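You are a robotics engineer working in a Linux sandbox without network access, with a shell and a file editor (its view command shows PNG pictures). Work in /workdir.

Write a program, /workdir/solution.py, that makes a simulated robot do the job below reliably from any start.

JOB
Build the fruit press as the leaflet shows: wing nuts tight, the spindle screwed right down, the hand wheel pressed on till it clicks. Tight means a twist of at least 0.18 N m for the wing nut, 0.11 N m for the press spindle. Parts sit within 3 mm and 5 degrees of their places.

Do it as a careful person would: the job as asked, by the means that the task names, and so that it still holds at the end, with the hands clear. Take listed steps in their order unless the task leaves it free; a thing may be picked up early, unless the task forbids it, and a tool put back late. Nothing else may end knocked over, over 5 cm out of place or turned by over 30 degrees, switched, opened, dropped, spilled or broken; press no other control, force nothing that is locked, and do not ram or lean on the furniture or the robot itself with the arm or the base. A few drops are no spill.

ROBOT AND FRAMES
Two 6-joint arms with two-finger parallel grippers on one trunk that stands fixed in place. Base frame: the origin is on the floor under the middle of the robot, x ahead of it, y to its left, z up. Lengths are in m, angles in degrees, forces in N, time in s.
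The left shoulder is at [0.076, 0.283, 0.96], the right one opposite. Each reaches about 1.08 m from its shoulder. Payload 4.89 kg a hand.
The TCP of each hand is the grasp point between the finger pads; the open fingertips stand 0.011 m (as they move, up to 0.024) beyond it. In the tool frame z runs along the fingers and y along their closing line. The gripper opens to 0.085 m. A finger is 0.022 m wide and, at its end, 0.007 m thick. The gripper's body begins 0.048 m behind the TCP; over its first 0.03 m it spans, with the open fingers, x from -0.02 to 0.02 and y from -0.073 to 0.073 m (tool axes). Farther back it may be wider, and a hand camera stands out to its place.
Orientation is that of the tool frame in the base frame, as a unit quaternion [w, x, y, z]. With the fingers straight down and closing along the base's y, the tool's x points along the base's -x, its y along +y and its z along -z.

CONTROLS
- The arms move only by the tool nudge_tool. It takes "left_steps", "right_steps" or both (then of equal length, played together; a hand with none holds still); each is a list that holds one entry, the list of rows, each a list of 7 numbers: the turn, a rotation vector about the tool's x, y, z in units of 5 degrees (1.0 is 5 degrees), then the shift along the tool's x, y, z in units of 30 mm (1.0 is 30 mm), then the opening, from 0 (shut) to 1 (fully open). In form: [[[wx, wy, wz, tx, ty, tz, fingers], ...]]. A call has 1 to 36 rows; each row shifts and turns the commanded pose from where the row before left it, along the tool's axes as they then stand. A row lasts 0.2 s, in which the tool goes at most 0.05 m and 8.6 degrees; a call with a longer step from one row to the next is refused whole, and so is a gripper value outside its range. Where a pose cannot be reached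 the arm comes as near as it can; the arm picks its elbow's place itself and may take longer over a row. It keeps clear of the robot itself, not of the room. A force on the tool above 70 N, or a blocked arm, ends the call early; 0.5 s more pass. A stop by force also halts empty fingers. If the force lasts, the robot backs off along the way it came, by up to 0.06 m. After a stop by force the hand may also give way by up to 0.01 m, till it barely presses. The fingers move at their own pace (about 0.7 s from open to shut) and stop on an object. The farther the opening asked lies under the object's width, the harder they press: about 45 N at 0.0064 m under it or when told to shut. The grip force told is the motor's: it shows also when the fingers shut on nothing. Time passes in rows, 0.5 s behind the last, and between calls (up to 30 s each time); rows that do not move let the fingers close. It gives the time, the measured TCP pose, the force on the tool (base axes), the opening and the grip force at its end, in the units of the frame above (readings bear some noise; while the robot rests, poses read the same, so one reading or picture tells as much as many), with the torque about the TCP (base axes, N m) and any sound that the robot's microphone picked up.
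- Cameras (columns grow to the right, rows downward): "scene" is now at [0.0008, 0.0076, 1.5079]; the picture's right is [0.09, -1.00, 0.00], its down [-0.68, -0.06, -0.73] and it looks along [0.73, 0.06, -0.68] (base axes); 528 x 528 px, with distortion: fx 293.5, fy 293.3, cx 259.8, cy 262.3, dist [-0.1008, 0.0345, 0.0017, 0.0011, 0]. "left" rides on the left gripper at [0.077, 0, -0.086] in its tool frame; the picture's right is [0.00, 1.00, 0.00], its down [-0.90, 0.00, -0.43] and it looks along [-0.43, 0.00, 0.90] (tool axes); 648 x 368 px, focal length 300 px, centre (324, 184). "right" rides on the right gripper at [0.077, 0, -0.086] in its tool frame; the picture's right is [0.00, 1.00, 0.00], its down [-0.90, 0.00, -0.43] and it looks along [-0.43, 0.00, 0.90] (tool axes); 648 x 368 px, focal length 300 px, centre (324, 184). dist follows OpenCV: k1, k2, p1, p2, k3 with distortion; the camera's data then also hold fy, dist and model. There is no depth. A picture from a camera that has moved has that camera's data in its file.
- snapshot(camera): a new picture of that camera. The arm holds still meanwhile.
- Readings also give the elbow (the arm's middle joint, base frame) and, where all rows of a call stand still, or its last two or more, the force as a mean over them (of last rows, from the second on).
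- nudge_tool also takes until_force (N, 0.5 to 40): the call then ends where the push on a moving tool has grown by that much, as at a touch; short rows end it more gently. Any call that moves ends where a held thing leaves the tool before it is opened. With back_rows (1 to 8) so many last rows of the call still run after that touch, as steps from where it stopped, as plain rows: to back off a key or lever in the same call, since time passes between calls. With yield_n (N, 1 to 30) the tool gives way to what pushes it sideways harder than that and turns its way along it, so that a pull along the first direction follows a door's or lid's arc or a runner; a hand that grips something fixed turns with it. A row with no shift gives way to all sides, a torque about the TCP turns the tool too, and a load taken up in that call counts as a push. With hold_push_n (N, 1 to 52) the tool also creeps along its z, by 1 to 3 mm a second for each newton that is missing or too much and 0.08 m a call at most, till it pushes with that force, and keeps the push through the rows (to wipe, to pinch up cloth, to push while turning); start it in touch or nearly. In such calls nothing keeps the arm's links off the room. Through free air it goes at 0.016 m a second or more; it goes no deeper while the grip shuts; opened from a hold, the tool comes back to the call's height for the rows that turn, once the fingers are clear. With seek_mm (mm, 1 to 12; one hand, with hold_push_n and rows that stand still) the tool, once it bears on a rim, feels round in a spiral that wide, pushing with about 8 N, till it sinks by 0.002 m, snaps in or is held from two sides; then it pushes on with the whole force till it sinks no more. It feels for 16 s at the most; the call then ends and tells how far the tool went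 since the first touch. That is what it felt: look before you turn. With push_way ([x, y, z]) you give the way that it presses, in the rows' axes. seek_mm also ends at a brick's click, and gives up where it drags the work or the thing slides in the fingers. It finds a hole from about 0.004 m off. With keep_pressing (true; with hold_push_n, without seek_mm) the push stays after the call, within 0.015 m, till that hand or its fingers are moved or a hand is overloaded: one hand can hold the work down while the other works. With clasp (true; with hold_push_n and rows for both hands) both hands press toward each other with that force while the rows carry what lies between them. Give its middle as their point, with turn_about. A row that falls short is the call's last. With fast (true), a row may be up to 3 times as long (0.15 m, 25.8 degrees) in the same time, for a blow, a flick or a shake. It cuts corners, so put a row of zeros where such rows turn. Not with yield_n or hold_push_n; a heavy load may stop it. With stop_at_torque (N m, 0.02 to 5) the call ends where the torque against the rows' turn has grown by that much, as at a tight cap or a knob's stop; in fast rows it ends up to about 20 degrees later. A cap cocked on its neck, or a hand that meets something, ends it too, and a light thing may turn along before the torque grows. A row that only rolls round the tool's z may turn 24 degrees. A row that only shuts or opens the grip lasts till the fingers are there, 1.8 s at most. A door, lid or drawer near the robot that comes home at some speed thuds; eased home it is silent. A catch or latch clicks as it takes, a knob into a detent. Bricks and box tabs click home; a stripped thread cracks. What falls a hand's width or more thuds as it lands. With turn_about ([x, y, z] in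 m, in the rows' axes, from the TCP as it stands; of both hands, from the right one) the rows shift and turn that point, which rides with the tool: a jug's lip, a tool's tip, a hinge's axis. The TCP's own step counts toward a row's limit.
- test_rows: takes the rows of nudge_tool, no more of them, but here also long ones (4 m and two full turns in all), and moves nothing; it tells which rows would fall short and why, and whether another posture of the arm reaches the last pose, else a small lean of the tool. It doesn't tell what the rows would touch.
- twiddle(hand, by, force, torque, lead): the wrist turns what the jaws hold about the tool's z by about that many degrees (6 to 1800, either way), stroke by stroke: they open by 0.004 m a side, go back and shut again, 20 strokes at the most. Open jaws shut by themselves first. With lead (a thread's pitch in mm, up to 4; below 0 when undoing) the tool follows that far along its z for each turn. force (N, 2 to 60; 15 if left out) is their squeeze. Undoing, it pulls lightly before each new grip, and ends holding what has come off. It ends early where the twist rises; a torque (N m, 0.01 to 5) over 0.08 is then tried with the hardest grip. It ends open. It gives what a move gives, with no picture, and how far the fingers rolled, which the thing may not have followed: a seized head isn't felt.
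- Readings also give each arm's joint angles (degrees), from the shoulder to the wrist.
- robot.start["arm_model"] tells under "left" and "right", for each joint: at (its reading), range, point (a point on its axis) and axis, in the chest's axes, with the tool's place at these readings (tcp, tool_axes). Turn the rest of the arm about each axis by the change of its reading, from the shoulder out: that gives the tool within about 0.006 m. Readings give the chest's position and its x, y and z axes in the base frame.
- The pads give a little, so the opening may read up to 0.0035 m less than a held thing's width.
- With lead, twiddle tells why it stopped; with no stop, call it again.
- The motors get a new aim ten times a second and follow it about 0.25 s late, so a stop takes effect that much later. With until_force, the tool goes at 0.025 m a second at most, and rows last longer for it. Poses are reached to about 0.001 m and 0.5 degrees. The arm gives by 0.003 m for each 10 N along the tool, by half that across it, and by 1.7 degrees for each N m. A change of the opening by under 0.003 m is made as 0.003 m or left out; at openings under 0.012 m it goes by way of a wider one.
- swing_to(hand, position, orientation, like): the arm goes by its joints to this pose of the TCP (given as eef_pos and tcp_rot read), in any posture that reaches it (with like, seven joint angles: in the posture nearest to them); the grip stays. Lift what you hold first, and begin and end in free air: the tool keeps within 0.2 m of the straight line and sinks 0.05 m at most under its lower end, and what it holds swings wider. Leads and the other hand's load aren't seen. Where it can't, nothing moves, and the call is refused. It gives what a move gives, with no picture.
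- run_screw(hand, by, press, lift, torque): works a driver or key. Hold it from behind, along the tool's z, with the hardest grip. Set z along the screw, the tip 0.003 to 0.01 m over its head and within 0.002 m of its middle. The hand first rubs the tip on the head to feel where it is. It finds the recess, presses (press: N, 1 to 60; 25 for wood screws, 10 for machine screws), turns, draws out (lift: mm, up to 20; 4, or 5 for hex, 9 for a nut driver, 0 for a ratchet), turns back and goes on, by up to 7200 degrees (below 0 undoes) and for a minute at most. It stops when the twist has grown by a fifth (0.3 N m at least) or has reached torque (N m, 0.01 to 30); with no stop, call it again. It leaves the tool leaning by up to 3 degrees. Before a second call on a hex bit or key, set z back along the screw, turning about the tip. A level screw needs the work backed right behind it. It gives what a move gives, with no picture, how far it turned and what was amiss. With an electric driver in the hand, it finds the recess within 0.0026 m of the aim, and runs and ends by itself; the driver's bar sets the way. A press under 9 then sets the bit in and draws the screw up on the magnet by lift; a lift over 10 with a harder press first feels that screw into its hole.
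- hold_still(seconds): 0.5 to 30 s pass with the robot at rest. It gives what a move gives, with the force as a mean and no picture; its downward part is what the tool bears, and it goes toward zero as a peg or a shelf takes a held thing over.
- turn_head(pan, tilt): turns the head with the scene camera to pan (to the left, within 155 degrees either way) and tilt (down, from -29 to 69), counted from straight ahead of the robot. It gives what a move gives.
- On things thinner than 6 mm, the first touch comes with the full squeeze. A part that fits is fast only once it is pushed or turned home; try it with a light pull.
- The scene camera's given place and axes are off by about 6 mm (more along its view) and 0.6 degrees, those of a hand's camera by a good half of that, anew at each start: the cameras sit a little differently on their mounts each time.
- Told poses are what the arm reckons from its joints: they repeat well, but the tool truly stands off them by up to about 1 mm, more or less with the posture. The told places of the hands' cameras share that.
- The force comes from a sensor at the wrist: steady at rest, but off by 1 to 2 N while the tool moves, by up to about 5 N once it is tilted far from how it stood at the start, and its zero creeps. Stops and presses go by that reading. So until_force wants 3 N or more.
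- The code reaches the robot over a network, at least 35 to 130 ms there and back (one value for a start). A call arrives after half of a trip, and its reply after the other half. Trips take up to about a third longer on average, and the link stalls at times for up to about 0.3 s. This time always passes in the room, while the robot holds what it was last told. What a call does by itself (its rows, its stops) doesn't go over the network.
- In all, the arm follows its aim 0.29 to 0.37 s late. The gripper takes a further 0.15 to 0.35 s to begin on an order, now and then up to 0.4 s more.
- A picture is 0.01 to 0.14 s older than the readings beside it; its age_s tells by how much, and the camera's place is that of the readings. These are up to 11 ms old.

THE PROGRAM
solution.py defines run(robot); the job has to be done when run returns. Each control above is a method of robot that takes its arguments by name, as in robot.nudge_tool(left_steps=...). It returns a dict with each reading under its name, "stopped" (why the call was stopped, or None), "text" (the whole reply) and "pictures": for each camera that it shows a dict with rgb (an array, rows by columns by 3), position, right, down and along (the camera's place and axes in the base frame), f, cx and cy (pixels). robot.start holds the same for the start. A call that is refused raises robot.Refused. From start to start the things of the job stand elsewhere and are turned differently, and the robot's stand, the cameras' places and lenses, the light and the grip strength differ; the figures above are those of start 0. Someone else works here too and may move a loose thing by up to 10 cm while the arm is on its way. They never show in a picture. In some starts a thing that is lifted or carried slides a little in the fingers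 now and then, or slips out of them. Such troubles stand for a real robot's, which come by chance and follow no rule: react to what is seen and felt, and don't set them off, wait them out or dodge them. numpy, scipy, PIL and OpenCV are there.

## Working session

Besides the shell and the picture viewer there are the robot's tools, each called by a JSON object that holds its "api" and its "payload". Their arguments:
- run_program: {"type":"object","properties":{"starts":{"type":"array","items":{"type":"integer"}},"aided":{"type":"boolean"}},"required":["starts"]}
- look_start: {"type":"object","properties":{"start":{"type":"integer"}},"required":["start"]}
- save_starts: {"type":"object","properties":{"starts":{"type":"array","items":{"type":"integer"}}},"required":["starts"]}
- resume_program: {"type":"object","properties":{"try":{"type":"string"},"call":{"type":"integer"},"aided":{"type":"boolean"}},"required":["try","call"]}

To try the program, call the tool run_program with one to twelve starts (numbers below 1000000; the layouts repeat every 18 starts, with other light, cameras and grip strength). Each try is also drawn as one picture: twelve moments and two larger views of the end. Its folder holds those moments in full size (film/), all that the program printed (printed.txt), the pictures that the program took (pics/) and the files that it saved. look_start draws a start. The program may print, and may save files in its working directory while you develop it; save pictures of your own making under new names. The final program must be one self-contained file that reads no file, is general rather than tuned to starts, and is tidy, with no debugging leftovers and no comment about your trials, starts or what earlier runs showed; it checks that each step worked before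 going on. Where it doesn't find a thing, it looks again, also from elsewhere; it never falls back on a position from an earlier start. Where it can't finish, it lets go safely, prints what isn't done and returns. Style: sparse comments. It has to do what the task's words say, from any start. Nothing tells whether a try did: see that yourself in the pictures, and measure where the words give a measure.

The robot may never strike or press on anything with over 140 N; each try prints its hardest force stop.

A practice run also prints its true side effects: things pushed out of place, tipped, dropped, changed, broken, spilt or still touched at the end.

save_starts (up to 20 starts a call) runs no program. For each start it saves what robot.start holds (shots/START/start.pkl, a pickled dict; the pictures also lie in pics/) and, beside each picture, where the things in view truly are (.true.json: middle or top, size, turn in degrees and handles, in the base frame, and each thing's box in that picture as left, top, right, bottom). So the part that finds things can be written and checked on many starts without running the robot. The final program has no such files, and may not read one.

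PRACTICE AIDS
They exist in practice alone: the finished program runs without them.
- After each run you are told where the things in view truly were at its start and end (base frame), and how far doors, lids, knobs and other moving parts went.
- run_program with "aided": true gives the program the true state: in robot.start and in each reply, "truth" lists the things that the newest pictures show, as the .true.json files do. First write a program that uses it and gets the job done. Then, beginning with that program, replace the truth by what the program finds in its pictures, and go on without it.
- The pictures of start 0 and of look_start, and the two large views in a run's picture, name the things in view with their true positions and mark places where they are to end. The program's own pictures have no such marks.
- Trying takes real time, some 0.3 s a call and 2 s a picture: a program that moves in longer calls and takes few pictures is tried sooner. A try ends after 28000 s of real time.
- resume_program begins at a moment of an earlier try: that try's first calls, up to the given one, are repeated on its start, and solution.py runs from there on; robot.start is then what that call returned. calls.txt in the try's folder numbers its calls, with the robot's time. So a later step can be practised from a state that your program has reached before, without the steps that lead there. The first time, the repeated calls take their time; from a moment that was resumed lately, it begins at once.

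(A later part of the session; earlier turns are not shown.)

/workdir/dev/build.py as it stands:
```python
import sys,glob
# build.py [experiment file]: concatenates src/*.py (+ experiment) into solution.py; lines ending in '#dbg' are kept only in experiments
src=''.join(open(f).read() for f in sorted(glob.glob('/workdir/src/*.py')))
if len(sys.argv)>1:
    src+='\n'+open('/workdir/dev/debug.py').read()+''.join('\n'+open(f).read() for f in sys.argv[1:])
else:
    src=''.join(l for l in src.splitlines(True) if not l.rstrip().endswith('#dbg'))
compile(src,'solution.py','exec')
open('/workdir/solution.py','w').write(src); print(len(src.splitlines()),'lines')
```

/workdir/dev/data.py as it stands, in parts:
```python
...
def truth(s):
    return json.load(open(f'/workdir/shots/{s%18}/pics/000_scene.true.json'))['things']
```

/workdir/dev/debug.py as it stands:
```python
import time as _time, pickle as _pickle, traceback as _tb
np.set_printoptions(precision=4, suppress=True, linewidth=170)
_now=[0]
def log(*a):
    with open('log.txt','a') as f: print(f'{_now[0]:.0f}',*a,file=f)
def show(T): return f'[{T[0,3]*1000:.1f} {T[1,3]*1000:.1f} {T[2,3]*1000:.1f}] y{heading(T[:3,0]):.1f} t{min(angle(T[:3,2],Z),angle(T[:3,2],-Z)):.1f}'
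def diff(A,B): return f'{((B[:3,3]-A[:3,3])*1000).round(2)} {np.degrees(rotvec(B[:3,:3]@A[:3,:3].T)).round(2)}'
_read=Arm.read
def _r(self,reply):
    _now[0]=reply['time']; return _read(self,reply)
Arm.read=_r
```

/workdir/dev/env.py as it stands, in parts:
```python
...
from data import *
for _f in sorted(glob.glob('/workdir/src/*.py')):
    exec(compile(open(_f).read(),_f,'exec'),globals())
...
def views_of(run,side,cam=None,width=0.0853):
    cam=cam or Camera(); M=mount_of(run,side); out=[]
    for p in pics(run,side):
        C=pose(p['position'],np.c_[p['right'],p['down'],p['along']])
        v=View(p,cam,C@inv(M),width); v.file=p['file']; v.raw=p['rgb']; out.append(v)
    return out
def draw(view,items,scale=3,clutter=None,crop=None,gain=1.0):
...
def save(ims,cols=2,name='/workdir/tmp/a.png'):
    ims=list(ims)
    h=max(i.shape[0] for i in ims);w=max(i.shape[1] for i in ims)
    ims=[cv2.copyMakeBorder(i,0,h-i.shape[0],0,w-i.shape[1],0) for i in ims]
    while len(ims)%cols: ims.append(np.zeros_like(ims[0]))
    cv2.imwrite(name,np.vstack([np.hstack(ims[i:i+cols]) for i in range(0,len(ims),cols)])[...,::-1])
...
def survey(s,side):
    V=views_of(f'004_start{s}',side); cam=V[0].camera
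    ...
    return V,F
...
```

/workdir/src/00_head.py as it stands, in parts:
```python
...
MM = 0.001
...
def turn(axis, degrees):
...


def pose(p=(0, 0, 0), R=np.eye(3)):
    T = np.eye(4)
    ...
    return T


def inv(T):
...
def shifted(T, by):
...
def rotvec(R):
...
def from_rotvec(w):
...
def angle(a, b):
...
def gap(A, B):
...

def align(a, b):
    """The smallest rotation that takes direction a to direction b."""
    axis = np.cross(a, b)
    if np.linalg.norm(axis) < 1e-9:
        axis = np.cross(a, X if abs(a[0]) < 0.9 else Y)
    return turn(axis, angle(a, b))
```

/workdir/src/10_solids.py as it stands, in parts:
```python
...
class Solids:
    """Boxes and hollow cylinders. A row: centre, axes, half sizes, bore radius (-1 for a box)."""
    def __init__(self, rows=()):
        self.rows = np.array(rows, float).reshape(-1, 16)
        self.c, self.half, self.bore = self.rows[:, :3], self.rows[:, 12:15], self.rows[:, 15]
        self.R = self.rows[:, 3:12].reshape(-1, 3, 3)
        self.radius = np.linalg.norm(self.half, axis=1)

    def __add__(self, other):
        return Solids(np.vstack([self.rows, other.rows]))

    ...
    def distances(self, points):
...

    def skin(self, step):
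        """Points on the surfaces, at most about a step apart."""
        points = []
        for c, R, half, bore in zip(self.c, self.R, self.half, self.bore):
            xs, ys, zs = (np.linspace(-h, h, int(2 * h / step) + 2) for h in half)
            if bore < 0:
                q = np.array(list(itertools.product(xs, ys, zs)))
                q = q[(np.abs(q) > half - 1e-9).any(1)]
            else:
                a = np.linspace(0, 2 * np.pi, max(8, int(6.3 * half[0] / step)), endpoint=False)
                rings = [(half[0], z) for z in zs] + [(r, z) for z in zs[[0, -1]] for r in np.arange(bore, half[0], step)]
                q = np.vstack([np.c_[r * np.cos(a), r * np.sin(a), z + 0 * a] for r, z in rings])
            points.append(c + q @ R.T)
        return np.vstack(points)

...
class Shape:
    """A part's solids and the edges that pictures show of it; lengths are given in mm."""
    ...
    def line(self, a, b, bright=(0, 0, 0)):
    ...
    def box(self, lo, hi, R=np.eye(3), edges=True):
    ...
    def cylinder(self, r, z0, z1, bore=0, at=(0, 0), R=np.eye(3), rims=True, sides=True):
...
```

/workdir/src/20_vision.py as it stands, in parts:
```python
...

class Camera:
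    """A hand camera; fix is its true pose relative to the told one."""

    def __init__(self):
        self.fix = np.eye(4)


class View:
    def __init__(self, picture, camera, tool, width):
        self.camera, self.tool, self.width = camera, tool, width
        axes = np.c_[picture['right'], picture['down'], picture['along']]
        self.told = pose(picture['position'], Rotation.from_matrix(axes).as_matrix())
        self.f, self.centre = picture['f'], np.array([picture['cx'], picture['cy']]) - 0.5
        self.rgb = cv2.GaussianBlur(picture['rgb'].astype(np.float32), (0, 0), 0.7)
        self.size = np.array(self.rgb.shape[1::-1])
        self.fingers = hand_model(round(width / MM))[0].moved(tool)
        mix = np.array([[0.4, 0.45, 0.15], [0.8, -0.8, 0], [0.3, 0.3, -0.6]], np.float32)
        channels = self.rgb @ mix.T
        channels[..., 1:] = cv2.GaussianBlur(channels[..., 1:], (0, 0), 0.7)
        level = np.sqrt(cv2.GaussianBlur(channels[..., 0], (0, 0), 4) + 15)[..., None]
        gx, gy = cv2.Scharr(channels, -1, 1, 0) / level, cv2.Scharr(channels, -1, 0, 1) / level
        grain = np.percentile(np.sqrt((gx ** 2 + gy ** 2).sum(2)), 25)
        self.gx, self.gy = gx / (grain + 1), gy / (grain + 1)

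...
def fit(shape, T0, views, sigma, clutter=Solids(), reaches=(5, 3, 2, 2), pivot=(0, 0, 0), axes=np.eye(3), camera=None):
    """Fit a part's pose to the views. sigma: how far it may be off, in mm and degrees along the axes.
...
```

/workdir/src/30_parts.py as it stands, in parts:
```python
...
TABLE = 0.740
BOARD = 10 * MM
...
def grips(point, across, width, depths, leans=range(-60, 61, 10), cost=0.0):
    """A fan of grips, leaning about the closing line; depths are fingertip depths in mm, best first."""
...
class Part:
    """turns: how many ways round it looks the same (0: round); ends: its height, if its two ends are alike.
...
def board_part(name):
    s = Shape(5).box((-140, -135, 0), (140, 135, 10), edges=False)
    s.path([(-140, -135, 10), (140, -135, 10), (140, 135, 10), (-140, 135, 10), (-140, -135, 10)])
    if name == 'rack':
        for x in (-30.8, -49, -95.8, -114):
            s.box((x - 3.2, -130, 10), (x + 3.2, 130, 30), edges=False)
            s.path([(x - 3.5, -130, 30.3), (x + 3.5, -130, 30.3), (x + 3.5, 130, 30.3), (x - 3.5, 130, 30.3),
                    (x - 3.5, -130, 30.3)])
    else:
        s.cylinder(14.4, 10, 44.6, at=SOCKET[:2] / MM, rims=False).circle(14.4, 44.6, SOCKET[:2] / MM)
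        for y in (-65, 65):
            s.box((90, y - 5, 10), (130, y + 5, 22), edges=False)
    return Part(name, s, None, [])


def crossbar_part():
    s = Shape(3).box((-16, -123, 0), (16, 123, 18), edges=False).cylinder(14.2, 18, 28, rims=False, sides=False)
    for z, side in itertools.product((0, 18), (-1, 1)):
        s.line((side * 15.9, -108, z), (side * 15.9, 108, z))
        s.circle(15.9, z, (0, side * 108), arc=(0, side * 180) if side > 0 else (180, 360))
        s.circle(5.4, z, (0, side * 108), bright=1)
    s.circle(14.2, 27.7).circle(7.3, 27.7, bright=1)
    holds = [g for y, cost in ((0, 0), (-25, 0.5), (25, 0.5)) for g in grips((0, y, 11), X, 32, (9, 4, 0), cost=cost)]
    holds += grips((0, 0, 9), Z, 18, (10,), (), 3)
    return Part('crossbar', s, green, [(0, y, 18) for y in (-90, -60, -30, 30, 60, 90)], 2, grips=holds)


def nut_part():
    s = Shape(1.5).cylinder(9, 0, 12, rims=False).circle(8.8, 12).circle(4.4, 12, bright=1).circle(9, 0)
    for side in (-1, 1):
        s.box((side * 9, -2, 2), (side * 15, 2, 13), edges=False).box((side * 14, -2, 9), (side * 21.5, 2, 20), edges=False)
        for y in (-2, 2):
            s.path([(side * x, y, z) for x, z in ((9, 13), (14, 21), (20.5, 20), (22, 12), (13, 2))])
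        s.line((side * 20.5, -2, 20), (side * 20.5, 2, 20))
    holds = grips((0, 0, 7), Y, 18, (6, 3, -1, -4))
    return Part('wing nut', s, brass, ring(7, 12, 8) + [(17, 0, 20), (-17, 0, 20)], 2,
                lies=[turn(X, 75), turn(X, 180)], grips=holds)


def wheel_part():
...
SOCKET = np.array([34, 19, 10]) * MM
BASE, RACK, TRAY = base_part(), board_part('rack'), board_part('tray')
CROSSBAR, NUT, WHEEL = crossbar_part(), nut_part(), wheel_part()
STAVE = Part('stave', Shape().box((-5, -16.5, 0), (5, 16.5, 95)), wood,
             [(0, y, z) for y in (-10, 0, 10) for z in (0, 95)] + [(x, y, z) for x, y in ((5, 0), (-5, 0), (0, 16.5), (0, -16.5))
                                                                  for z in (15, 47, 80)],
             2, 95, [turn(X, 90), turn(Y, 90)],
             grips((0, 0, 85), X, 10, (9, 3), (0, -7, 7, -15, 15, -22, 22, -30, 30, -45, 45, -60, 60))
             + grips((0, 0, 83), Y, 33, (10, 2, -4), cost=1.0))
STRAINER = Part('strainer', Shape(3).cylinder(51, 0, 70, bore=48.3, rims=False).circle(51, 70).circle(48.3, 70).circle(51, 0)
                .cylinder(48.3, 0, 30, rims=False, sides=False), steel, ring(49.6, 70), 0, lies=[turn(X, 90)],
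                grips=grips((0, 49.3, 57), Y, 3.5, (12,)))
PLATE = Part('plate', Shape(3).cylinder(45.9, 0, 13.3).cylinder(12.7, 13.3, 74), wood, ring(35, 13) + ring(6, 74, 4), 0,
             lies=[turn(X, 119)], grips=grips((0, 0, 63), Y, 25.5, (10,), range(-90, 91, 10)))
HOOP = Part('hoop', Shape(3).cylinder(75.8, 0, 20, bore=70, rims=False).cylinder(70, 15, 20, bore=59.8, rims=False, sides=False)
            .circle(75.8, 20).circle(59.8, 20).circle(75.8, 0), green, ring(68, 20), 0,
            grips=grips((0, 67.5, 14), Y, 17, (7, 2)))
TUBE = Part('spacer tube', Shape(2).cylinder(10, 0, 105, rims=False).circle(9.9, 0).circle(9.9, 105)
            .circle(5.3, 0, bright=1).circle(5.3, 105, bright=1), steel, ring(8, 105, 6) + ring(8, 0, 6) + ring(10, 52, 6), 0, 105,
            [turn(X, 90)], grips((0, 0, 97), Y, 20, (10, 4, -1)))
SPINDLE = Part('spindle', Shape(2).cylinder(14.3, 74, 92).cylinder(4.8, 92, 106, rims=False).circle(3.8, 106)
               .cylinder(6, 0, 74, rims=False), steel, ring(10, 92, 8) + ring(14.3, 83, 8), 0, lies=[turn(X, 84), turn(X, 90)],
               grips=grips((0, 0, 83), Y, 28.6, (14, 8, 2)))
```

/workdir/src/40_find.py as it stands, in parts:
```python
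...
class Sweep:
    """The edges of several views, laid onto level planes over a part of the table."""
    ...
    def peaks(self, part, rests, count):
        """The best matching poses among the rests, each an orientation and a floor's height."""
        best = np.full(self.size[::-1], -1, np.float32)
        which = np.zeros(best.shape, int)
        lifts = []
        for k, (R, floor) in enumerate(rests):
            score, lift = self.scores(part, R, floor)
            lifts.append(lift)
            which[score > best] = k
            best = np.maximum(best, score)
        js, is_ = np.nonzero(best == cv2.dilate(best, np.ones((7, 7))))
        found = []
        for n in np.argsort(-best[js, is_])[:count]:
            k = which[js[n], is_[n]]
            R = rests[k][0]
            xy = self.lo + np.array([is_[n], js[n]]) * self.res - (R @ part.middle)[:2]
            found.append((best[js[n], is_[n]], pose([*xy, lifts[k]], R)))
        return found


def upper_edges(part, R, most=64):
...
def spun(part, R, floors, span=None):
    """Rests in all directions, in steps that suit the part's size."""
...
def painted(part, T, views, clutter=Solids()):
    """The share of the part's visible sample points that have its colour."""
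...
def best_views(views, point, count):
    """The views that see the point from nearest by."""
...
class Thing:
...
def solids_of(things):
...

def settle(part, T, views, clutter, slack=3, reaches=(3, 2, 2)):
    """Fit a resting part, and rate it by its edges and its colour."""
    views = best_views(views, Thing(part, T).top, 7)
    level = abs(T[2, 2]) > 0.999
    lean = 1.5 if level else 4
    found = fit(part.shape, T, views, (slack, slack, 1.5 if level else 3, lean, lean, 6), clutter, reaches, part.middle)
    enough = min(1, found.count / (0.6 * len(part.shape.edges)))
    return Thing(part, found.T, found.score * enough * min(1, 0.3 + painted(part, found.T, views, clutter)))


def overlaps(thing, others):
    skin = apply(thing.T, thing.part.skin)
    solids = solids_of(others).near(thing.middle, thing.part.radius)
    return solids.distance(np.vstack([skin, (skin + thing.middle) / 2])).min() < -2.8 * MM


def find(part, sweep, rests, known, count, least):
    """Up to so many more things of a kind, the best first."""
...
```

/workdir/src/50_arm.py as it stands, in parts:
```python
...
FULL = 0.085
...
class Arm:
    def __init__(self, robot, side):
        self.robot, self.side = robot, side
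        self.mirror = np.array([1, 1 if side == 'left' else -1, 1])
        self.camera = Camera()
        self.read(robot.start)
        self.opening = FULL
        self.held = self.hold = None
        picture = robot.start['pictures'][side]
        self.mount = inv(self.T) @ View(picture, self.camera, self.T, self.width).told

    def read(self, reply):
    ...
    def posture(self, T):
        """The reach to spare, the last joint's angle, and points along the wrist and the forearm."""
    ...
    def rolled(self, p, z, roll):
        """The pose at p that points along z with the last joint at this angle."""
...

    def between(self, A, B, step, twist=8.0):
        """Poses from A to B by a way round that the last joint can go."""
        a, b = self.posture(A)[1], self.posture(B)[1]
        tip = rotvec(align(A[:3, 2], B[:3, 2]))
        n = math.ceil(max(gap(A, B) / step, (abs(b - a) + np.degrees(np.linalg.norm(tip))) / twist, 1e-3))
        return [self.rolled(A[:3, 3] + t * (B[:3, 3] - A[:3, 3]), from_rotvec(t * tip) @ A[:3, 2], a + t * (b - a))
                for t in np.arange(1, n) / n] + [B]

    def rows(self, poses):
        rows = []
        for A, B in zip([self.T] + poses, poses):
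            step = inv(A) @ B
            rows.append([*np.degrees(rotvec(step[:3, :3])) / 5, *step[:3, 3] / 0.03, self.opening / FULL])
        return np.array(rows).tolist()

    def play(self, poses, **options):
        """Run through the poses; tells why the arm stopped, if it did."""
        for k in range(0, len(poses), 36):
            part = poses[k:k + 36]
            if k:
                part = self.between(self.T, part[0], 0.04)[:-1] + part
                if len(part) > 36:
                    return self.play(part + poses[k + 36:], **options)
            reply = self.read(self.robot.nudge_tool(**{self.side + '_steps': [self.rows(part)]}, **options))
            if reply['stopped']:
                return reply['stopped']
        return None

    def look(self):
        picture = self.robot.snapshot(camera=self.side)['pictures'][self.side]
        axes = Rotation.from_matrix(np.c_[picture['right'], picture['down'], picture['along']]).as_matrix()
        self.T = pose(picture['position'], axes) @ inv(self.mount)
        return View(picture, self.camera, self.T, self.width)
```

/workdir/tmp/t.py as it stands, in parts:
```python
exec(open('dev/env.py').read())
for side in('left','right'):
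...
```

{"api": "run_program", "payload": {"starts": [0], "aided": true}}

```text
start 0: the program crashed; ended at 28 s after 19 calls; force stops 0; side effects: none; picture: runs/006_start0/film.png
truly, at the start (base frame, m): press base middle [0.836, 0.062, 0.834], turned -91.0 degrees; oak stave middle [0.781, 0.48, 0.797], turned -97.0 degrees; oak stave middle [0.774, 0.427, 0.797], turned -97.0 degrees; oak stave middle [0.791, 0.556, 0.787], turned -167.0 degrees; oak stave middle [0.729, 0.17, 0.756], turned -110.0 degrees; oak stave middle [0.706, 0.251, 0.787], turned -67.0 degrees; oak stave middle [0.67, 0.515, 0.787], turned 159.0 degrees; oak stave middle [0.729, 0.562, 0.787], turned 48.0 degrees; oak stave middle [0.832, 0.366, 0.797], turned -97.0 degrees; oak stave middle [0.677, 0.308, 0.787], turned 12.0 degrees; oak stave middle [0.833, 0.231, 0.797], turned -121.0 degrees; pulp strainer middle [0.73, -0.165, 0.785], turned 54.0 degrees; top hoop middle [0.935, 0.398, 0.76], turned -97.0 degrees; pressing plate middle [0.747, -0.31, 0.787], turned -175.0 degrees; crossbar middle [0.932, -0.219, 0.776], turned -88.0 degrees; spacer tube middle [0.884, 0.269, 0.802], turned -97.0 degrees
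truly, at the end (base frame, m): press base middle [0.836, 0.062, 0.834], turned -91.0 degrees; oak stave middle [0.781, 0.48, 0.797], turned -97.0 degrees; oak stave middle [0.774, 0.427, 0.797], turned -97.0 degrees; oak stave middle [0.791, 0.556, 0.787], turned -167.0 degrees; oak stave middle [0.729, 0.17, 0.756], turned -110.0 degrees; oak stave middle [0.706, 0.251, 0.787], turned -67.0 degrees; oak stave middle [0.67, 0.515, 0.787], turned 159.0 degrees; oak stave middle [0.729, 0.562, 0.787], turned 48.0 degrees; oak stave middle [0.832, 0.366, 0.797], turned -97.0 degrees; oak stave middle [0.677, 0.308, 0.787], turned 12.0 degrees; oak stave middle [0.833, 0.231, 0.797], turned -121.0 degrees; pulp strainer middle [0.73, -0.165, 0.785], turned 54.0 degrees; top hoop middle [0.935, 0.398, 0.76], turned -97.0 degrees; pressing plate middle [0.747, -0.31, 0.787], turned -175.0 degrees; crossbar middle [0.932, -0.219, 0.776], turned -88.0 degrees; spacer tube middle [0.884, 0.269, 0.802], turned -97.0 degrees
Traceback (most recent call last):
  File "solution.py", line 850, in run
    r=A.play(A.between(A.T,T,0.04)+[T]*extra); log('move',p,r,A.posture(T)[:2],diff(T,A.T),A.reply['left_joint angles']); still(T,2)
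  File "solution.py", line 820, in play
    reply = self.read(self.robot.nudge_tool(**{self.side + '_steps': [self.rows(part)]}, **options))
                      ~~~~~~~~~~~~~~~~~~~~~^^^^^^^^^^^^^^^^^^^^^^^^^^^^^^^^^^^^^^^^^^^^^^^^^^^^^^^^
Refused: row 24 steps farther than a row can; nothing moved
```

```bash
cd /workdir && cat runs/006_start0/log.txt
```

```text
3 move (0.7, 0.2, 1.0) None (0.1870028767509917, 7.617044881015775e-16) [-0.4  0.4 -0.4] [-0.12 -0.11  0.1 ] [7.5, 25.6, 0.0, 79.5, 105.2, 89.9, 0.0]
4   still [-0.4  0.5 -0.4] [-0.12 -0.11  0.1 ]
5   still [-0.4  0.4 -0.4] [-0.12 -0.11  0.1 ]
7   zero row [-0.4  0.4 -0.4] [-0.12 -0.11  0.1 ]
8   fix [ 0.3 -0.4  0.4] [-0.12 -0.11  0.1 ]
9   fix [ 0.3 -0.4 -0.5] [0.37 0.43 0.1 ]
10   fix3 [0.1 0.7 0.6] [-0.12 -0.11 -0.47]
11   0.5mm [-0.3 -0.2 -0.4] [-0.13 -0.22  0.1 ]
14   down [-0.3 -0.5 -0.1] [-0.12 -0.11  0.1 ] [-0.2  0.   0.4]
18 move (0.8, 0.3, 0.98) None (0.12767473336867552, 119.99999999999999) [-0.2  0.3  0. ] [ 0.17  0.3  -0.01] [-1.1, 36.8, 0.0, 64.6, 101.1, 90.2, 120.0]
19   still [-0.2  0.4  0. ] [ 0.27  0.24 -0.06]
20   still [-0.2  0.4  0. ] [ 0.27  0.24 -0.06]
21   zero row [-0.1  0.4  0. ] [ 0.27  0.24 -0.06]
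22   fix [ 0.  -0.6  0.1] [ 0.27  0.24 -0.06]
23   fix [ 0.1  0.3 -0.1] [-0.27 -0.24 -0.06]
24   fix3 [ 0.2  0.2 -0.2] [-0.27 -0.24 -0.06]
25   0.5mm [-0.3  0.1 -0.1] [0.27 0.24 0.35]
28   down [-0.2 -0.1  0.1] [ 0.27  0.24 -0.06] [-0.6 -0.2  0.1]
```

```bash
cd /workdir && python3 - <<'EOF'
s=open('src/50_arm.py').read()
a=s.index('    def rows(self'); b=s.index('    def look(self')
s=s[:a]+'''    def rows(self, poses):
        """At most 36 rows, and the poses that are left over."""
        rows, A = [], self.T
        for k, B in enumerate(poses):
            step = inv(A) @ B
            w = rotvec(step[:3, :3])
            n = math.ceil(max(np.degrees(np.linalg.norm(w)) / 8.4, gap(A, B) / 0.049, 1e-3))
            if len(rows) + n > 36 and rows:
                return rows, poses[k:]
            for i in range(n):
                shift = from_rotvec(-w * i / n) @ step[:3, 3] / n
                rows.append(np.r_[np.degrees(w) / 5 / n, shift / 0.03, self.opening / FULL].tolist())
            A = B
        return rows, []

    def play(self, poses, **options):
        """Run through the poses; tells why the arm stopped, if it did."""
        while poses:
            rows, poses = self.rows(poses)
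            reply = self.read(self.robot.nudge_tool(**{self.side + '_steps': [rows]}, **options))
            if reply['stopped']:
                return reply['stopped']
        return None

'''+s[b:]
s=s.replace("twist=8.0","twist=7.0")
open('src/50_arm.py','w').write(s)
EOF
cat > tmp/e1.py <<'EOF'
def run(robot):
    A=Arm(robot,'left')
    def rep(n,T):
        a=diff(T,A.T); q=A.reply['left_tcp_rot']; A.look(); log(n,a,'| cam',diff(T,A.T),A.reply['left_joint angles'])
    for p,roll,extra in[((.7,.2,1.0),0,0),((.6,.1,1.0),-100,2),((.862,.055,.98),60,2)]:
        T=A.rolled(np.array(p),-Z,roll)
        r=A.play(A.between(A.T,T,0.04)+[T]*extra); log('move',p,r,A.posture(T)[:2]); rep(' ',T)
        for i in range(3): A.play([T]); rep(' fix',T)
        for i in range(6): A.play([shifted(A.T,[-.0003,0,0])]); rep(' -0.3x',T)
        for i in range(4): A.play([pose(A.T[:3,3],turn(X,.2)@A.T[:3,:3])]); rep(' .2 deg x',T)
    log(A.reply['text'])
EOF
python3 dev/build.py tmp/e1.py
```

```text
857 lines
```

{"api": "run_program", "payload": {"starts": [0], "aided": true}}

```text
start 0: the program ran to its end; ended at 56 s after 84 calls; force stops 0; side effects: none; picture: runs/007_start0/film.png
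truly, at the start (base frame, m): press base middle [0.836, 0.062, 0.834], turned -91.0 degrees; oak stave middle [0.781, 0.48, 0.797], turned -97.0 degrees; oak stave middle [0.774, 0.427, 0.797], turned -97.0 degrees; oak stave middle [0.791, 0.556, 0.787], turned -167.0 degrees; oak stave middle [0.729, 0.17, 0.756], turned -110.0 degrees; oak stave middle [0.706, 0.251, 0.787], turned -67.0 degrees; oak stave middle [0.67, 0.515, 0.787], turned 159.0 degrees; oak stave middle [0.729, 0.562, 0.787], turned 48.0 degrees; oak stave middle [0.832, 0.366, 0.797], turned -97.0 degrees; oak stave middle [0.677, 0.308, 0.787], turned 12.0 degrees; oak stave middle [0.833, 0.231, 0.797], turned -121.0 degrees; pulp strainer middle [0.73, -0.165, 0.785], turned 54.0 degrees; top hoop middle [0.935, 0.398, 0.76], turned -97.0 degrees; pressing plate middle [0.747, -0.31, 0.787], turned -175.0 degrees; crossbar middle [0.932, -0.219, 0.776], turned -88.0 degrees; spacer tube middle [0.884, 0.269, 0.802], turned -97.0 degrees
truly, at the end (base frame, m): press base middle [0.836, 0.062, 0.834], turned -91.0 degrees; oak stave middle [0.781, 0.48, 0.797], turned -97.0 degrees; oak stave middle [0.774, 0.427, 0.797], turned -97.0 degrees; oak stave middle [0.791, 0.556, 0.787], turned -167.0 degrees; oak stave middle [0.729, 0.17, 0.756], turned -110.0 degrees; oak stave middle [0.706, 0.251, 0.787], turned -67.0 degrees; oak stave middle [0.67, 0.515, 0.787], turned 159.0 degrees; oak stave middle [0.729, 0.562, 0.787], turned 48.0 degrees; oak stave middle [0.832, 0.366, 0.797], turned -97.0 degrees; oak stave middle [0.677, 0.308, 0.787], turned 12.0 degrees; oak stave middle [0.833, 0.231, 0.797], turned -121.0 degrees; pulp strainer middle [0.73, -0.165, 0.785], turned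 54.0 degrees; top hoop middle [0.935, 0.398, 0.76], turned -97.0 degrees; pressing plate middle [0.747, -0.31, 0.787], turned -175.0 degrees; crossbar middle [0.932, -0.219, 0.776], turned -88.0 degrees; spacer tube middle [0.884, 0.269, 0.802], turned -97.0 degrees
```

```bash
cd /workdir && cat runs/007_start0/log.txt
```

```text
2 move (0.7, 0.2, 1.0) None (0.1870028767509917, 7.617044881015775e-16)
2   [-0.2  0.   0. ] [-0.01 -0.11 -0.02] | cam [-0.46 -0.03 -0.1 ] [-0.06 -0.14 -0.06] [7.5, 25.7, 0.0, 79.3, 105.0, 90.0, -0.1]
3  fix [ 0.8 -0.1 -0.1] [-0.12 -0.11 -0.02] | cam [ 0.53 -0.25 -0.11] [-0.1  -0.13 -0.03] [7.5, 25.8, 0.0, 79.2, 105.1, 89.9, 0.0]
4  fix [-0.4  0.4 -0.1] [ 0.25  0.33 -0.02] | cam [-0.67  0.37 -0.2 ] [ 0.25  0.26 -0.04] [7.6, 25.9, 0.0, 78.9, 104.4, 90.2, 0.0]
5  fix [ 0.7 -0.2  0. ] [-0.21  0.24 -0.02] | cam [ 0.54 -0.4  -0.  ] [-0.26  0.19 -0.03] [7.5, 25.9, 0.0, 78.9, 104.6, 89.7, -0.1]
6  -0.3x [ 0.7 -0.2  0. ] [-0.21  0.24 -0.02] | cam [ 0.55 -0.4   0.  ] [-0.26  0.19 -0.03] [7.5, 25.9, 0.0, 78.9, 104.6, 89.7, -0.1]
7  -0.3x [-0.2 -0.6  0. ] [-0.21  0.24 -0.02] | cam [-0.28 -0.49 -0.12] [-0.27  0.21 -0.02] [7.5, 25.8, 0.0, 79.1, 104.7, 89.7, -0.1]
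8  -0.3x [-0.3 -0.6  0.1] [-0.21  0.24 -0.02] | cam [-0.29 -0.39 -0.03] [-0.27  0.21 -0.02] [7.5, 25.8, 0.0, 79.1, 104.6, 89.7, -0.1]
10  -0.3x [-0.3 -0.5  0.1] [-0.21  0.24 -0.02] | cam [-0.29 -0.39 -0.03] [-0.27  0.21 -0.02] [7.5, 25.8, 0.0, 79.1, 104.6, 89.7, -0.1]
11  -0.3x [-1.2  0.4 -0.2] [-0.21  0.24 -0.02] | cam [-1.35  0.3  -0.2 ] [-0.27  0.19 -0.03] [7.4, 25.6, 0.0, 79.3, 104.7, 89.7, -0.2]
12  -0.3x [-1.   0.2 -0.3] [-0.21  0.24 -0.02] | cam [-1.39  0.11 -0.33] [-0.26  0.21 -0.03] [7.4, 25.7, 0.0, 79.3, 104.7, 89.7, -0.1]
13  .2 deg x [-1.   0.2 -0.3] [-0.21  0.24 -0.02] | cam [-1.39  0.11 -0.33] [-0.26  0.21 -0.03] [7.4, 25.6, 0.0, 79.3, 104.7, 89.7, -0.1]
14  .2 deg x [-1.   0.  -0.2] [ 0.21 -0.24 -0.02] | cam [-1.17  0.04  0.  ] [ 0.29 -0.27 -0.02] [7.7, 25.5, 0.0, 79.5, 105.3, 90.3, 0.1]
15  .2 deg x [-1.1  0.  -0.3] [ 0.21 -0.24 -0.02] | cam [-1.29  0.13 -0.02] [ 0.28 -0.25 -0.02] [7.7, 25.5, 0.0, 79.5, 105.3, 90.3, 0.1]
16  .2 deg x [-1.1  0.  -0.3] [ 0.79 -0.17 -0.02] | cam [-1.26  0.02 -0.17] [ 0.81 -0.21 -0.02] [7.8, 25.6, 0.0, 79.4, 105.1, 90.8, 0.3]
21 move (0.6, 0.1, 1.0) None (0.2314035972898555, -100.0)
21   [0.2 0.  1. ] [-0.1  -0.06  0.43] | cam [-1.1   0.41  1.05] [-0.29  0.02  0.4 ] [18.3, 19.2, 0.0, 88.4, 107.6, 89.9, -99.7]
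22  fix [1.6 0.2 0. ] [-0.06  0.1  -0.08] | cam [-0.18  0.53 -0.04] [-0.29  0.02 -0.09] [18.2, 19.3, 0.0, 88.4, 107.7, 89.8, -100.2]
23  fix [ 1.4 -0.8 -0.1] [ 0.35  0.08 -0.08] | cam [-0.16 -0.71 -0.11] [ 0.22  0.07 -0.1 ] [18.5, 19.6, 0.0, 88.0, 107.4, 90.3, -99.9]
24  fix [ 1.4 -0.8  0. ] [ 0.35  0.08 -0.08] | cam [-0.14 -0.74  0.  ] [ 0.2   0.06 -0.1 ] [18.5, 19.5, 0.0, 88.0, 107.4, 90.3, -99.9]
25  -0.3x [1.4 0.2 0.1] [ 0.35  0.08 -0.08] | cam [-0.22  0.46  0.1 ] [ 0.21  0.06 -0.08] [18.4, 19.5, 0.0, 88.1, 107.4, 90.3, -100.0]
26  -0.3x [1.4 0.2 0. ] [ 0.35  0.08 -0.08] | cam [-0.23  0.47 -0.  ] [ 0.21  0.06 -0.08] [18.4, 19.5, 0.0, 88.1, 107.4, 90.3, -100.0]
27  -0.3x [1.4 0.2 0. ] [ 0.35  0.08 -0.08] | cam [-0.23  0.47 -0.01] [ 0.21  0.06 -0.08] [18.4, 19.5, 0.0, 88.1, 107.4, 90.3, -100.0]
28  -0.3x [0.1 0.  0.2] [ 0.35  0.08 -0.08] | cam [-1.22  0.28  0.18] [ 0.22  0.05 -0.09] [18.4, 19.4, 0.0, 88.3, 107.4, 90.3, -100.0]
29  -0.3x [0.1 0.1 0.1] [ 0.35  0.08 -0.08] | cam [-1.13  0.29  0.08] [ 0.22  0.06 -0.09] [18.4, 19.4, 0.0, 88.2, 107.4, 90.3, -100.0]
31  -0.3x [0.1 0.1 0.2] [ 0.35  0.08 -0.08] | cam [-1.13  0.28  0.08] [ 0.22  0.06 -0.08] [18.4, 19.4, 0.0, 88.2, 107.4, 90.3, -100.0]
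32  .2 deg x [0.1 0.1 0.1] [ 0.35  0.08 -0.08] | cam [-1.13  0.29  0.08] [ 0.22  0.06 -0.09] [18.4, 19.4, 0.0, 88.2, 107.4, 90.3, -100.0]
33  .2 deg x [0.1 0.1 0.1] [ 0.35  0.08 -0.08] | cam [-1.13  0.29  0.08] [ 0.22  0.06 -0.09] [18.4, 19.4, 0.0, 88.2, 107.4, 90.3, -100.0]
34  .2 deg x [0.1 0.  0.1] [ 0.86  0.12 -0.08] | cam [-1.3   0.17  0.  ] [ 0.73  0.1  -0.1 ] [18.6, 19.5, 0.0, 88.0, 107.1, 90.8, -99.8]
35  .2 deg x [0.1 0.  0.2] [ 0.86  0.12 -0.08] | cam [-1.29  0.14  0.02] [ 0.72  0.09 -0.09] [18.6, 19.5, 0.0, 88.0, 107.1, 90.8, -99.8]
41 move (0.862, 0.055, 0.98) None (0.002791003953858673, 60.00000000000001)
41   [ 1.5 -0.1 -0.9] [0.36 0.02 0.14] | cam [ 1.58  0.48 -0.82] [0.48 0.07 0.13] [15.8, 68.6, 0.0, 5.6, 74.1, 90.4, 60.3]
42  fix [-0.7 -0.1  0.7] [-0.11 -0.04  0.14] | cam [-0.32  0.58  0.34] [-0.06  0.    0.14] [15.7, 66.1, 0.0, 10.5, 76.7, 89.9, 60.1]
43  fix [-0.4 -1.2  0.3] [-0.11 -0.04 -0.38] | cam [-0.35 -0.47  0.27] [-0.03 -0.   -0.36] [15.8, 66.5, 0.0, 9.8, 76.4, 89.9, 59.7]
44  fix [ 0.6 -1.1  0.2] [-0.11 -0.04  0.14] | cam [ 0.69 -0.42  0.15] [-0.05 -0.    0.13] [15.8, 67.2, 0.0, 8.3, 75.6, 89.9, 60.2]
46  -0.3x [ 0.5 -1.1  0.2] [-0.11 -0.04  0.14] | cam [ 0.7  -0.44  0.15] [-0.06 -0.01  0.12] [15.8, 67.2, 0.0, 8.3, 75.6, 89.9, 60.2]
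47  -0.3x [-0.2 -0.2  0.1] [-0.11 -0.04  0.14] | cam [0.1  0.31 0.08] [-0.03 -0.01  0.13] [15.7, 66.4, 0.0, 10.1, 76.6, 89.9, 60.2]
48  -0.3x [-0.2 -0.4  0. ] [-0.11 -0.04  0.14] | cam [-0.01  0.31 -0.03] [-0.03  0.    0.12] [15.7, 66.4, 0.0, 10.1, 76.5, 89.9, 60.2]
49  -0.3x [-0.2 -0.4  0.1] [-0.11 -0.04  0.14] | cam [-0.01  0.31 -0.02] [-0.03 -0.    0.12] [15.7, 66.4, 0.0, 10.1, 76.5, 89.9, 60.2]
50  -0.3x [-1.3 -0.5  0.2] [-0.11 -0.04  0.14] | cam [-1.1   0.2   0.17] [-0.04 -0.01  0.13] [15.8, 65.8, 0.0, 11.3, 77.2, 89.9, 60.2]
51  -0.3x [-1.3 -0.4  0.1] [-0.11 -0.04  0.14] | cam [-1.01  0.2   0.07] [-0.04 -0.    0.13] [15.8, 65.8, 0.0, 11.3, 77.2, 89.9, 60.2]
52  .2 deg x [-1.3 -0.4  0.1] [-0.11 -0.04  0.14] | cam [-1.01  0.2   0.07] [-0.04 -0.    0.13] [15.8, 65.8, 0.0, 11.3, 77.2, 89.9, 60.2]
53  .2 deg x [-1.3 -0.5  0. ] [0.36 0.02 0.14] | cam [-0.99  0.18 -0.29] [0.49 0.06 0.12] [15.9, 66.6, 0.0, 9.6, 76.1, 90.4, 60.3]
54  .2 deg x [-1.3 -0.5  0.1] [0.36 0.02 0.14] | cam [-0.98  0.17 -0.2 ] [0.48 0.05 0.12] [15.9, 66.6, 0.0, 9.6, 76.1, 90.4, 60.3]
56  .2 deg x [-1.3 -0.5  0.1] [0.36 0.02 0.14] | cam [-0.98  0.17 -0.2 ] [0.48 0.05 0.12] [15.9, 66.6, 0.0, 9.6, 76.1, 90.4, 60.3]
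56 time: 55.5
left_eef_pos: [0.8607, 0.0545, 0.9801]
left_tcp_rot: [0.001, -0.378, 0.926, 0.003]
left_contact_force: [-0.2, -0.4, 0.0]
left_wrist_torque: [0.08, -0.04, -0.01]
left_width: 0.0853
left_gripper_force: 0.1
left_joint angles: [15.9, 66.6, 0.0, 9.6, 76.1, 90.4, 60.3]
left_elbow: [0.433, 0.3059, 1.129]
right_eef_pos: [0.5774, -0.1776, 1.1008]
right_tcp_rot: [-0.001, 0.0, 1.0, 0.0]
right_contact_force: [-0.7, -0.9, -0.7]
right_wrist_torque: [0.12, -0.11, 0.01]
right_width: 0.0853
right_gripper_force: 0.0
right_joint angles: [11.5, 8.9, 0.0, 86.5, 95.4, 90.0, 11.5]
right_elbow: [0.1231, -0.3999, 1.38]
left joints allow a turn about the tool's z of: [230.0, -110.0]
chest position: [-0.0, 0.0001, 0.9601]
chest axes: [[1.0, 0.0, 0.0], [0.0, 1.0, 0.0], [0.0, 0.0, 1.0]]
head pan, tilt: [5.0, 43.0]
```

```bash
cd /workdir && python3 - <<'EOF'
s=open('src/50_arm.py').read()
s=s.replace('''        self.read(robot.start)
        self.opening = FULL
        self.held = self.hold = None
        picture = robot.start['pictures'][side]
        self.mount = inv(self.T) @ View(picture, self.camera, self.T, self.width).told
''','''        self.read(robot.start)
        self.aim, self.opening = self.T, min(self.width, FULL)
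        self.held = self.hold = self.base = None
        picture = robot.start['pictures'][side]
        self.mount = inv(self.T) @ pose(picture['position'], camera_axes(picture))
''')
s=s.replace("rows, A = [], self.T\n","rows, A = [], self.aim\n")
s=s.replace('''                return rows, poses[k:]
''','''                return rows, A, poses[k:]
''').replace("        return rows, []\n","        return rows, A, []\n").replace('"""At most 36 rows, and the poses that are left over."""','"""At most 36 rows, where they end, and the poses that are left over."""')
a=s.index('    def play(self')
s=s[:a]+'''    def play(self, poses, **options):
        """Run through the poses; tells why the arm stopped, if it did."""
        while poses:
            rows, self.aim, poses = self.rows(poses)
            stopped = self.read(self.robot.nudge_tool(**{self.side + '_steps': [rows]}, **options))['stopped']
            if stopped or gap(self.T, self.aim) > 1.6 * MM or twist(self.T, self.aim) > 0.8:
                log('   resync', self.side, diff(self.aim, self.T), stopped, self.force)  #dbg
                self.aim = self.T
            if stopped:
                return stopped
        return None

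    def slide(self, goal, step, **options):
        return self.play(self.between(self.aim, goal, step), **options)

    def fingers(self, opening):
        self.opening = min(opening, FULL)
        self.play([self.aim])

    def look(self):
        picture = self.robot.snapshot(camera=self.side)['pictures'][self.side]
        self.T = pose(self.T[:3, 3], camera_axes(picture) @ self.mount[:3, :3].T)
        return View(picture, self.camera, self.T @ self.mount, self.T, self.width)
'''
s=s.replace("def between(self, A, B, step, twist=7.0)","def between(self, A, B, step, swing=7.0)").replace("/ twist, 1e-3","/ swing, 1e-3")
open('src/50_arm.py','w').write(s)
s=open('src/20_vision.py').read()
s=s.replace('''class Camera:''','''def camera_axes(picture):
    return Rotation.from_matrix(np.c_[picture['right'], picture['down'], picture['along']]).as_matrix()


class Camera:''')
s=s.replace('''    def __init__(self, picture, camera, tool, width):
        self.camera, self.tool, self.width = camera, tool, width
        axes = np.c_[picture['right'], picture['down'], picture['along']]
        self.told = pose(picture['position'], Rotation.from_matrix(axes).as_matrix())
''','''    def __init__(self, picture, camera, told, tool, width):
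        self.camera, self.told, self.tool = camera, told, tool
''')
open('src/20_vision.py','w').write(s)
s=open('src/00_head.py').read()
s=s.replace('''def align(a, b):''','''def twist(A, B):
    return np.degrees(np.linalg.norm(rotvec(A[:3, :3].T @ B[:3, :3])))


def align(a, b):''')
open('src/00_head.py','w').write(s)
s=open('src/10_solids.py').read()
s=s.replace('''        self.radius = np.linalg.norm(self.half, axis=1)
''','''        self.radius = np.linalg.norm(self.half, axis=1)
        extent = (np.abs(self.R) @ self.half[..., None])[..., 0]
        self.lo, self.hi = self.c - extent, self.c + extent
''')
s=s.replace('''    def skin(self''','''    def room(self, points, enough):
        """The least distance to the points, as far as it is less than enough."""
        close = ((self.lo < points.max(0) + enough) & (self.hi > points.min(0) - enough)).all(1)
        if not close.any():
            return enough
        points = points[points[:, 2] < self.hi[close, 2].max() + enough]
        return Solids(self.rows[close]).distances(points).min(initial=enough)

    def skin(self''')
open('src/10_solids.py','w').write(s)
s=open('dev/env.py').read()
s=s.replace("v=View(p,cam,C@inv(M),width)","v=View(p,cam,pose(C[:3,3],camera_axes(p)),C@inv(M),width)")
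s=s.replace("for _f in sorted","def log(*a): pass\ndef diff(A,B): return f'{((B[:3,3]-A[:3,3])*1000).round(2)} {np.degrees(rotvec(B[:3,:3]@A[:3,:3].T)).round(2)}'\nfor _f in sorted",1)
open('dev/env.py','w').write(s)
s=open('src/30_parts.py').read()
s=s.replace("s.cylinder(14.4, 10, 44.6, at=SOCKET[:2] / MM, rims=False)","s.cylinder(14.4, 10, 44.6, 7.5, SOCKET[:2] / MM, rims=False)")
s=s.replace('''def crossbar_part():''','''def leaflet_part():
    s, R = Shape(6), turn(Y, 29.5)
    s.box((0, -212, 0), (4, 212, 302), R, edges=False).box((10, -212, 0), (170, 212, 15), edges=False)
    for height in (0, 8, 95, 183):
        s.line(R @ [0, -202, height] + 3 * Z, R @ [0, 202, height] + 3 * Z)
    for y in (-210, -202, -101, 0, 101, 202, 210):
        s.line(R @ [0, y, 8] + 3 * Z, R @ [0, y, 200] + 3 * Z)
    return Part('leaflet', s, steel, [R @ [0, y, z] + 3 * Z for y in range(-195, 200, 30) for z in (4, 100)])


def crossbar_part():''')
s=s.replace("CROSSBAR, NUT, WHEEL = crossbar_part(), nut_part(), wheel_part()","LEAFLET, CROSSBAR, NUT, WHEEL = leaflet_part(), crossbar_part(), nut_part(), wheel_part()")
s=s.replace("    holds += grips((0, 0, 9), Z, 18, (10,), (), 3)\n","")
s=s.replace('''    holds = grips((0, 0, 7), Y, 18, (6, 3, -1, -4))
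''','''    holds = grips((0, 0, 7), Y, 18, (5, 2, -1, -4)) + grips((0, 0, 15), X, 44, (8, 3), cost=0.5)
    holds += grips((22, 0, 16), Y, 4, (5, 0), cost=1.5)
''')
open('src/30_parts.py','w').write(s)
s=open('src/40_find.py').read()
a=s.index('def settle('); b=s.index('def overlaps(')
s=s[:a]+'''def rests(part, tier):
    """How a part may rest: upright, then lying flat or tipped a little, then leaning on something."""
    floors = [TABLE, TABLE + BOARD]
    if tier == 0:
        return spun(part, np.eye(3), floors + [TABLE + 22 * MM] * (part is CROSSBAR))
    if part is NUT:
        ways = [turn(axis, a) for axis in (X, X + Y, Y, Y - X) for a in ((25, 50), (75, 100, 140, 180))[tier - 1]]
    elif tier == 1:
        ways = list(part.lies) + [turn(X, 9)] * (part.radius > 40 * MM and not part.turns and part is not SPINDLE)
    else:
        ways = [turn(R[:, 2] @ turn(Z, 90), a) @ R for R in part.lies for a in (-28, -19, -11, -5, 5, 11, 19, 28)
                if a > 0 or not part.ends] + [turn(X, 20)] * (not part.turns)
    return [rest for R in ways for rest in spun(part, R, floors + [TABLE + 30 * MM] * (part.ends > 0 and tier == 1))]


def settle(part, T, views, clutter, slack=3, reaches=(3, 2, 2), lean=None):
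    """Fit a resting part, and rate it by its edges and its colour."""
    views = best_views(views, Thing(part, T).top, 7)
    lean = lean or (1.5 if np.abs(T[2, :3]).max() > 0.999 else 5)
    found = fit(part.shape, T, views, (slack, slack, min(lean, 3), lean, lean, 6), clutter, reaches, part.middle)
    enough = min(1, found.count / (min(len(views), 2) * 0.2 * len(part.shape.edges) + 1))
    return Thing(part, found.T, found.score * enough * min(1, 0.3 + painted(part, found.T, views, clutter)))


'''+s[b:]
s=s.replace('''    found = []
    for thing in sorted(guesses, key=lambda thing: -thing.score):
        if thing.score > least and len(found) < count and not overlaps(thing, known + found):
            found.append(thing)
''','''    found = []
    for thing in sorted(guesses, key=lambda thing: -thing.score):
        if thing.score > 0.6 * least and len(found) < count and not overlaps(thing, known + found):
            clutter = solids_of(known + found)
            loose = settle(part, thing.T, sweep.views, clutter, 4, (7, 5, 3, 2, 2), 12)
            thing = loose if loose.score > thing.score + 0.05 and part.grips else thing
            if thing.score > least and not overlaps(thing, known + found):
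                found.append(thing)
''')
open('src/40_find.py','w').write(s)
EOF
cat > tmp/f2.py <<'EOF'
exec(open('dev/env.py').read())
I=np.eye(3)
names={'stave':'oak stave','hoop':'top hoop','spacer tube':'spacer tube','strainer':'pulp strainer','plate':'pressing plate','crossbar':'crossbar'}
def rep(part,found,s):
    tr=[x for x in truth(s) if x['name']==names.get(part.name)]
    return ' '.join(f"{t.score:.2f}"+(f"/{min(np.linalg.norm(t.middle-x['centre']) for x in tr)*1000:.0f}" if tr else '')+(f't{angle(t.T[:3,2],Z):.0f}' if angle(t.T[:3,2],Z)>3 else '') for t in found)
for s in map(int,sys.argv[1:]):
    t=time.time(); V,B=survey(s,'left'); b=B.T[:3,3]; known=[Thing(BASE,B.T)]; out=[]
    S=Sweep(V[1:],b+[-.26,-.12,0],b+[.4,.6,0])
    def go(part,n,fixed=None,quiet=False):
        o=part.name[:6]
        for tier in range(1 if fixed else 3):
            f=find(part,S,fixed or rests(part,tier),known,n,0.2 if fixed else .38); known.extend(f); n-=len(f)
            o+=f' {tier}:'+(rep(part,f,s) if not(quiet and tier==0) else f'{len(f)} min {min(x.score for x in f):.2f}')
            if not n: break
        out.append(o)
    go(RACK,1,spun(RACK,I,(.74,),(-20,20))); go(LEAFLET,1,spun(LEAFLET,I,(.74,),(-20,20))); out.append(str(((known[-1].T[:3,3]-b)*1000).round())); go(HOOP,1); go(TUBE,2); go(STAVE,10,quiet=True)
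    print(s,' | '.join(out),f'{time.time()-t:.0f}s')
    ims=[draw(V[i],[(k.part.shape,k.T) for k in known],1) for i in(9,)]
    t=time.time(); V,B=survey(s,'right'); known=[Thing(BASE,B.T)]; out=[]
    S=Sweep(V[1:],b+[-.26,-.62,0],b+[.3,.05,0])
    go(CROSSBAR,1); go(STRAINER,1); go(PLATE,1); go(WHEEL,1); go(SPINDLE,1); go(TRAY,1,spun(TRAY,I,(.74,),(-20,20))); go(NUT,2)
    print('   ',' | '.join(out),f'{time.time()-t:.0f}s')
    ims+=[draw(V[i],[(k.part.shape,k.T) for k in known],1) for i in(8,)]
    save(ims,2,f'tmp/s{s}.png')
EOF
(python3 tmp/f2.py 0 1 2 3 4 5 > tmp/o1.txt 2>&1 &  python3 tmp/f2.py 7 10 11 14 16 17 > tmp/o2.txt 2>&1; wait); cat tmp/o1.txt tmp/o2.txt
```

```text
0 rack 0:0.70 | leafle 0: | [ 22. 299.  -1.] | hoop 0:0.77/2 | spacer 0:0.62/70 0.61/0 | stave 0:10 min 0.42 8s
    crossb 0:0.76/1 | strain 0:0.60/1 | plate 0:0.55/2 | hand w 0:0.65 | spindl 0:0.48 | tray 0: | wing n 0:0.64 0.60 10s
1 rack 0:0.69 | leafle 0: | [ 44. 291.  -1.] | hoop 0:0.73/1 | spacer 0:0.67/2 0.65/71 | stave 0:8 min 0.52 1:0.66/2t90 2:0.51/63t89 30s
    crossb 0:0.67/2 | strain 0:0.56/1 | plate 0:0.62/2t11 | hand w 0:0.57 | spindl 0:0.44 | tray 0:0.28 | wing n 0:0.50 0.46 9s
2 rack 0:0.58 | leafle 0: | [ 26. 320.  -0.] | hoop 0:0.72/3 | spacer 0:0.58/71 0.57/2 | stave 0:10 min 0.38 7s
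    crossb 0:0.83/2 | strain 0:0.67/2 | plate 0:0.64/1t8 | hand w 0:0.63 | spindl 0:0.55 | tray 0: | wing n 0:0.64 0.61 8s
3 rack 0:0.67 | leafle 0: | [ 23. 317.  -0.] | hoop 0:0.70/2 | spacer 0:0.56/71 0.54/2 | stave 0:9 min 0.43 1:0.63/2t90 10s
    crossb 0:0.70/1 | strain 0:0.61/1 | plate 0:0.62/0t8 | hand w 0:0.62 | spindl 0:0.48 | tray 0:0.30 | wing n 0:0.54 0.52 8s
4 rack 0:0.69 | leafle 0: | [ 37. 323.  -1.] | hoop 0:0.70/1 | spacer 0:0.64/1 0.62/1 | stave 0:10 min 0.41 7s
    crossb 0:0.68/1 | strain 0:0.57/1 | plate 0:0.51/2 | hand w 0:0.61 | spindl 0:0.44 | tray 0:0.29 | wing n 0:0.56 0.51 8s
5 rack 0:0.68 | leafle 0: | [ 37. 307.  -0.] | hoop 0:0.73/2 | spacer 0:0.68/2 0.64/70 | stave 0:9 min 0.53 1:0.69/2t90 10s
    crossb 0:0.69/2 | strain 0:0.52/3 | plate 0:0.39/7 | hand w 0:0.62 | spindl 0:0.47 | tray 0:0.27 | wing n 0:0.54 0.50 8s
7 rack 0:0.69 | leafle 0: | [ 43. 300.  -0.] | hoop 0:0.75/1 | spacer 0:0.69/1 0.69/70 | stave 0:10 min 0.56 9s
    crossb 0:0.76/1 | strain 0:0.66/1 | plate 0:0.61/1 | hand w 0:0.60 | spindl 0:0.54 | tray 0:0.30 | wing n 0:0.63 0.64 9s
10 rack 0:0.65 | leafle 0: | [ 40. 294.  -0.] | hoop 0:0.70/2 | spacer 0:0.65/73 0.65/3 | stave 0:10 min 0.49 8s
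    crossb 0:0.79/1 | strain 0:0.68/1 | plate 0:0.57/1 | hand w 0:0.65 | spindl 0:0.51 | tray 0:0.29 | wing n 0:0.64 0.63 9s
11 rack 0:0.61 | leafle 0: | [ 49. 295.  -0.] | hoop 0:0.68/2 | spacer 0:0.58/2 0.54/71 | stave 0:10 min 0.49 7s
    crossb 0:0.71/1 | strain 0:0.68/1 | plate 0:0.54/1 | hand w 0:0.66 | spindl 0:0.48 | tray 0:0.29 | wing n 0:0.58 1:0.47t33 15s
14 rack 0:0.70 | leafle 0: | [ 38. 300.  -1.] | hoop 0:0.75/1 | spacer 0:0.67/1 0.64/71 | stave 0:8 min 0.49 1: 2:0.73/1t69 0.50/69t89 28s
    crossb 0:0.78/1 | strain 0:0.66/1 | plate 0:0.63/2t8 | hand w 0:0.64 | spindl 0:0.48 | tray 0: | wing n 0:0.65 0.56 8s
16 rack 0:0.66 | leafle 0: | [ 64. 298.  -1.] | hoop 0:0.75/1 | spacer 0:0.63/1 0.61/69 | stave 0:10 min 0.46 7s
    crossb 0:0.69/1 | strain 0:0.59/0 | plate 0:0.57/0 | hand w 0:0.62 | spindl 0:0.45 | tray 0:0.26 | wing n 0:0.57 0.46t28 8s
17 rack 0:0.53 | leafle 0: | [ 28. 313.   0.] | hoop 0:0.66/2 | spacer 0:0.52/70 0.51/1 | stave 0:9 min 0.42 1:0.51/2t90 10s
    crossb 0:0.71/1 | strain 0:0.54/1 | plate 0:0.50/1 | hand w 0:0.56 | spindl 0:0.48 | tray 0: | wing n 0:0.56 0.50 8s
```

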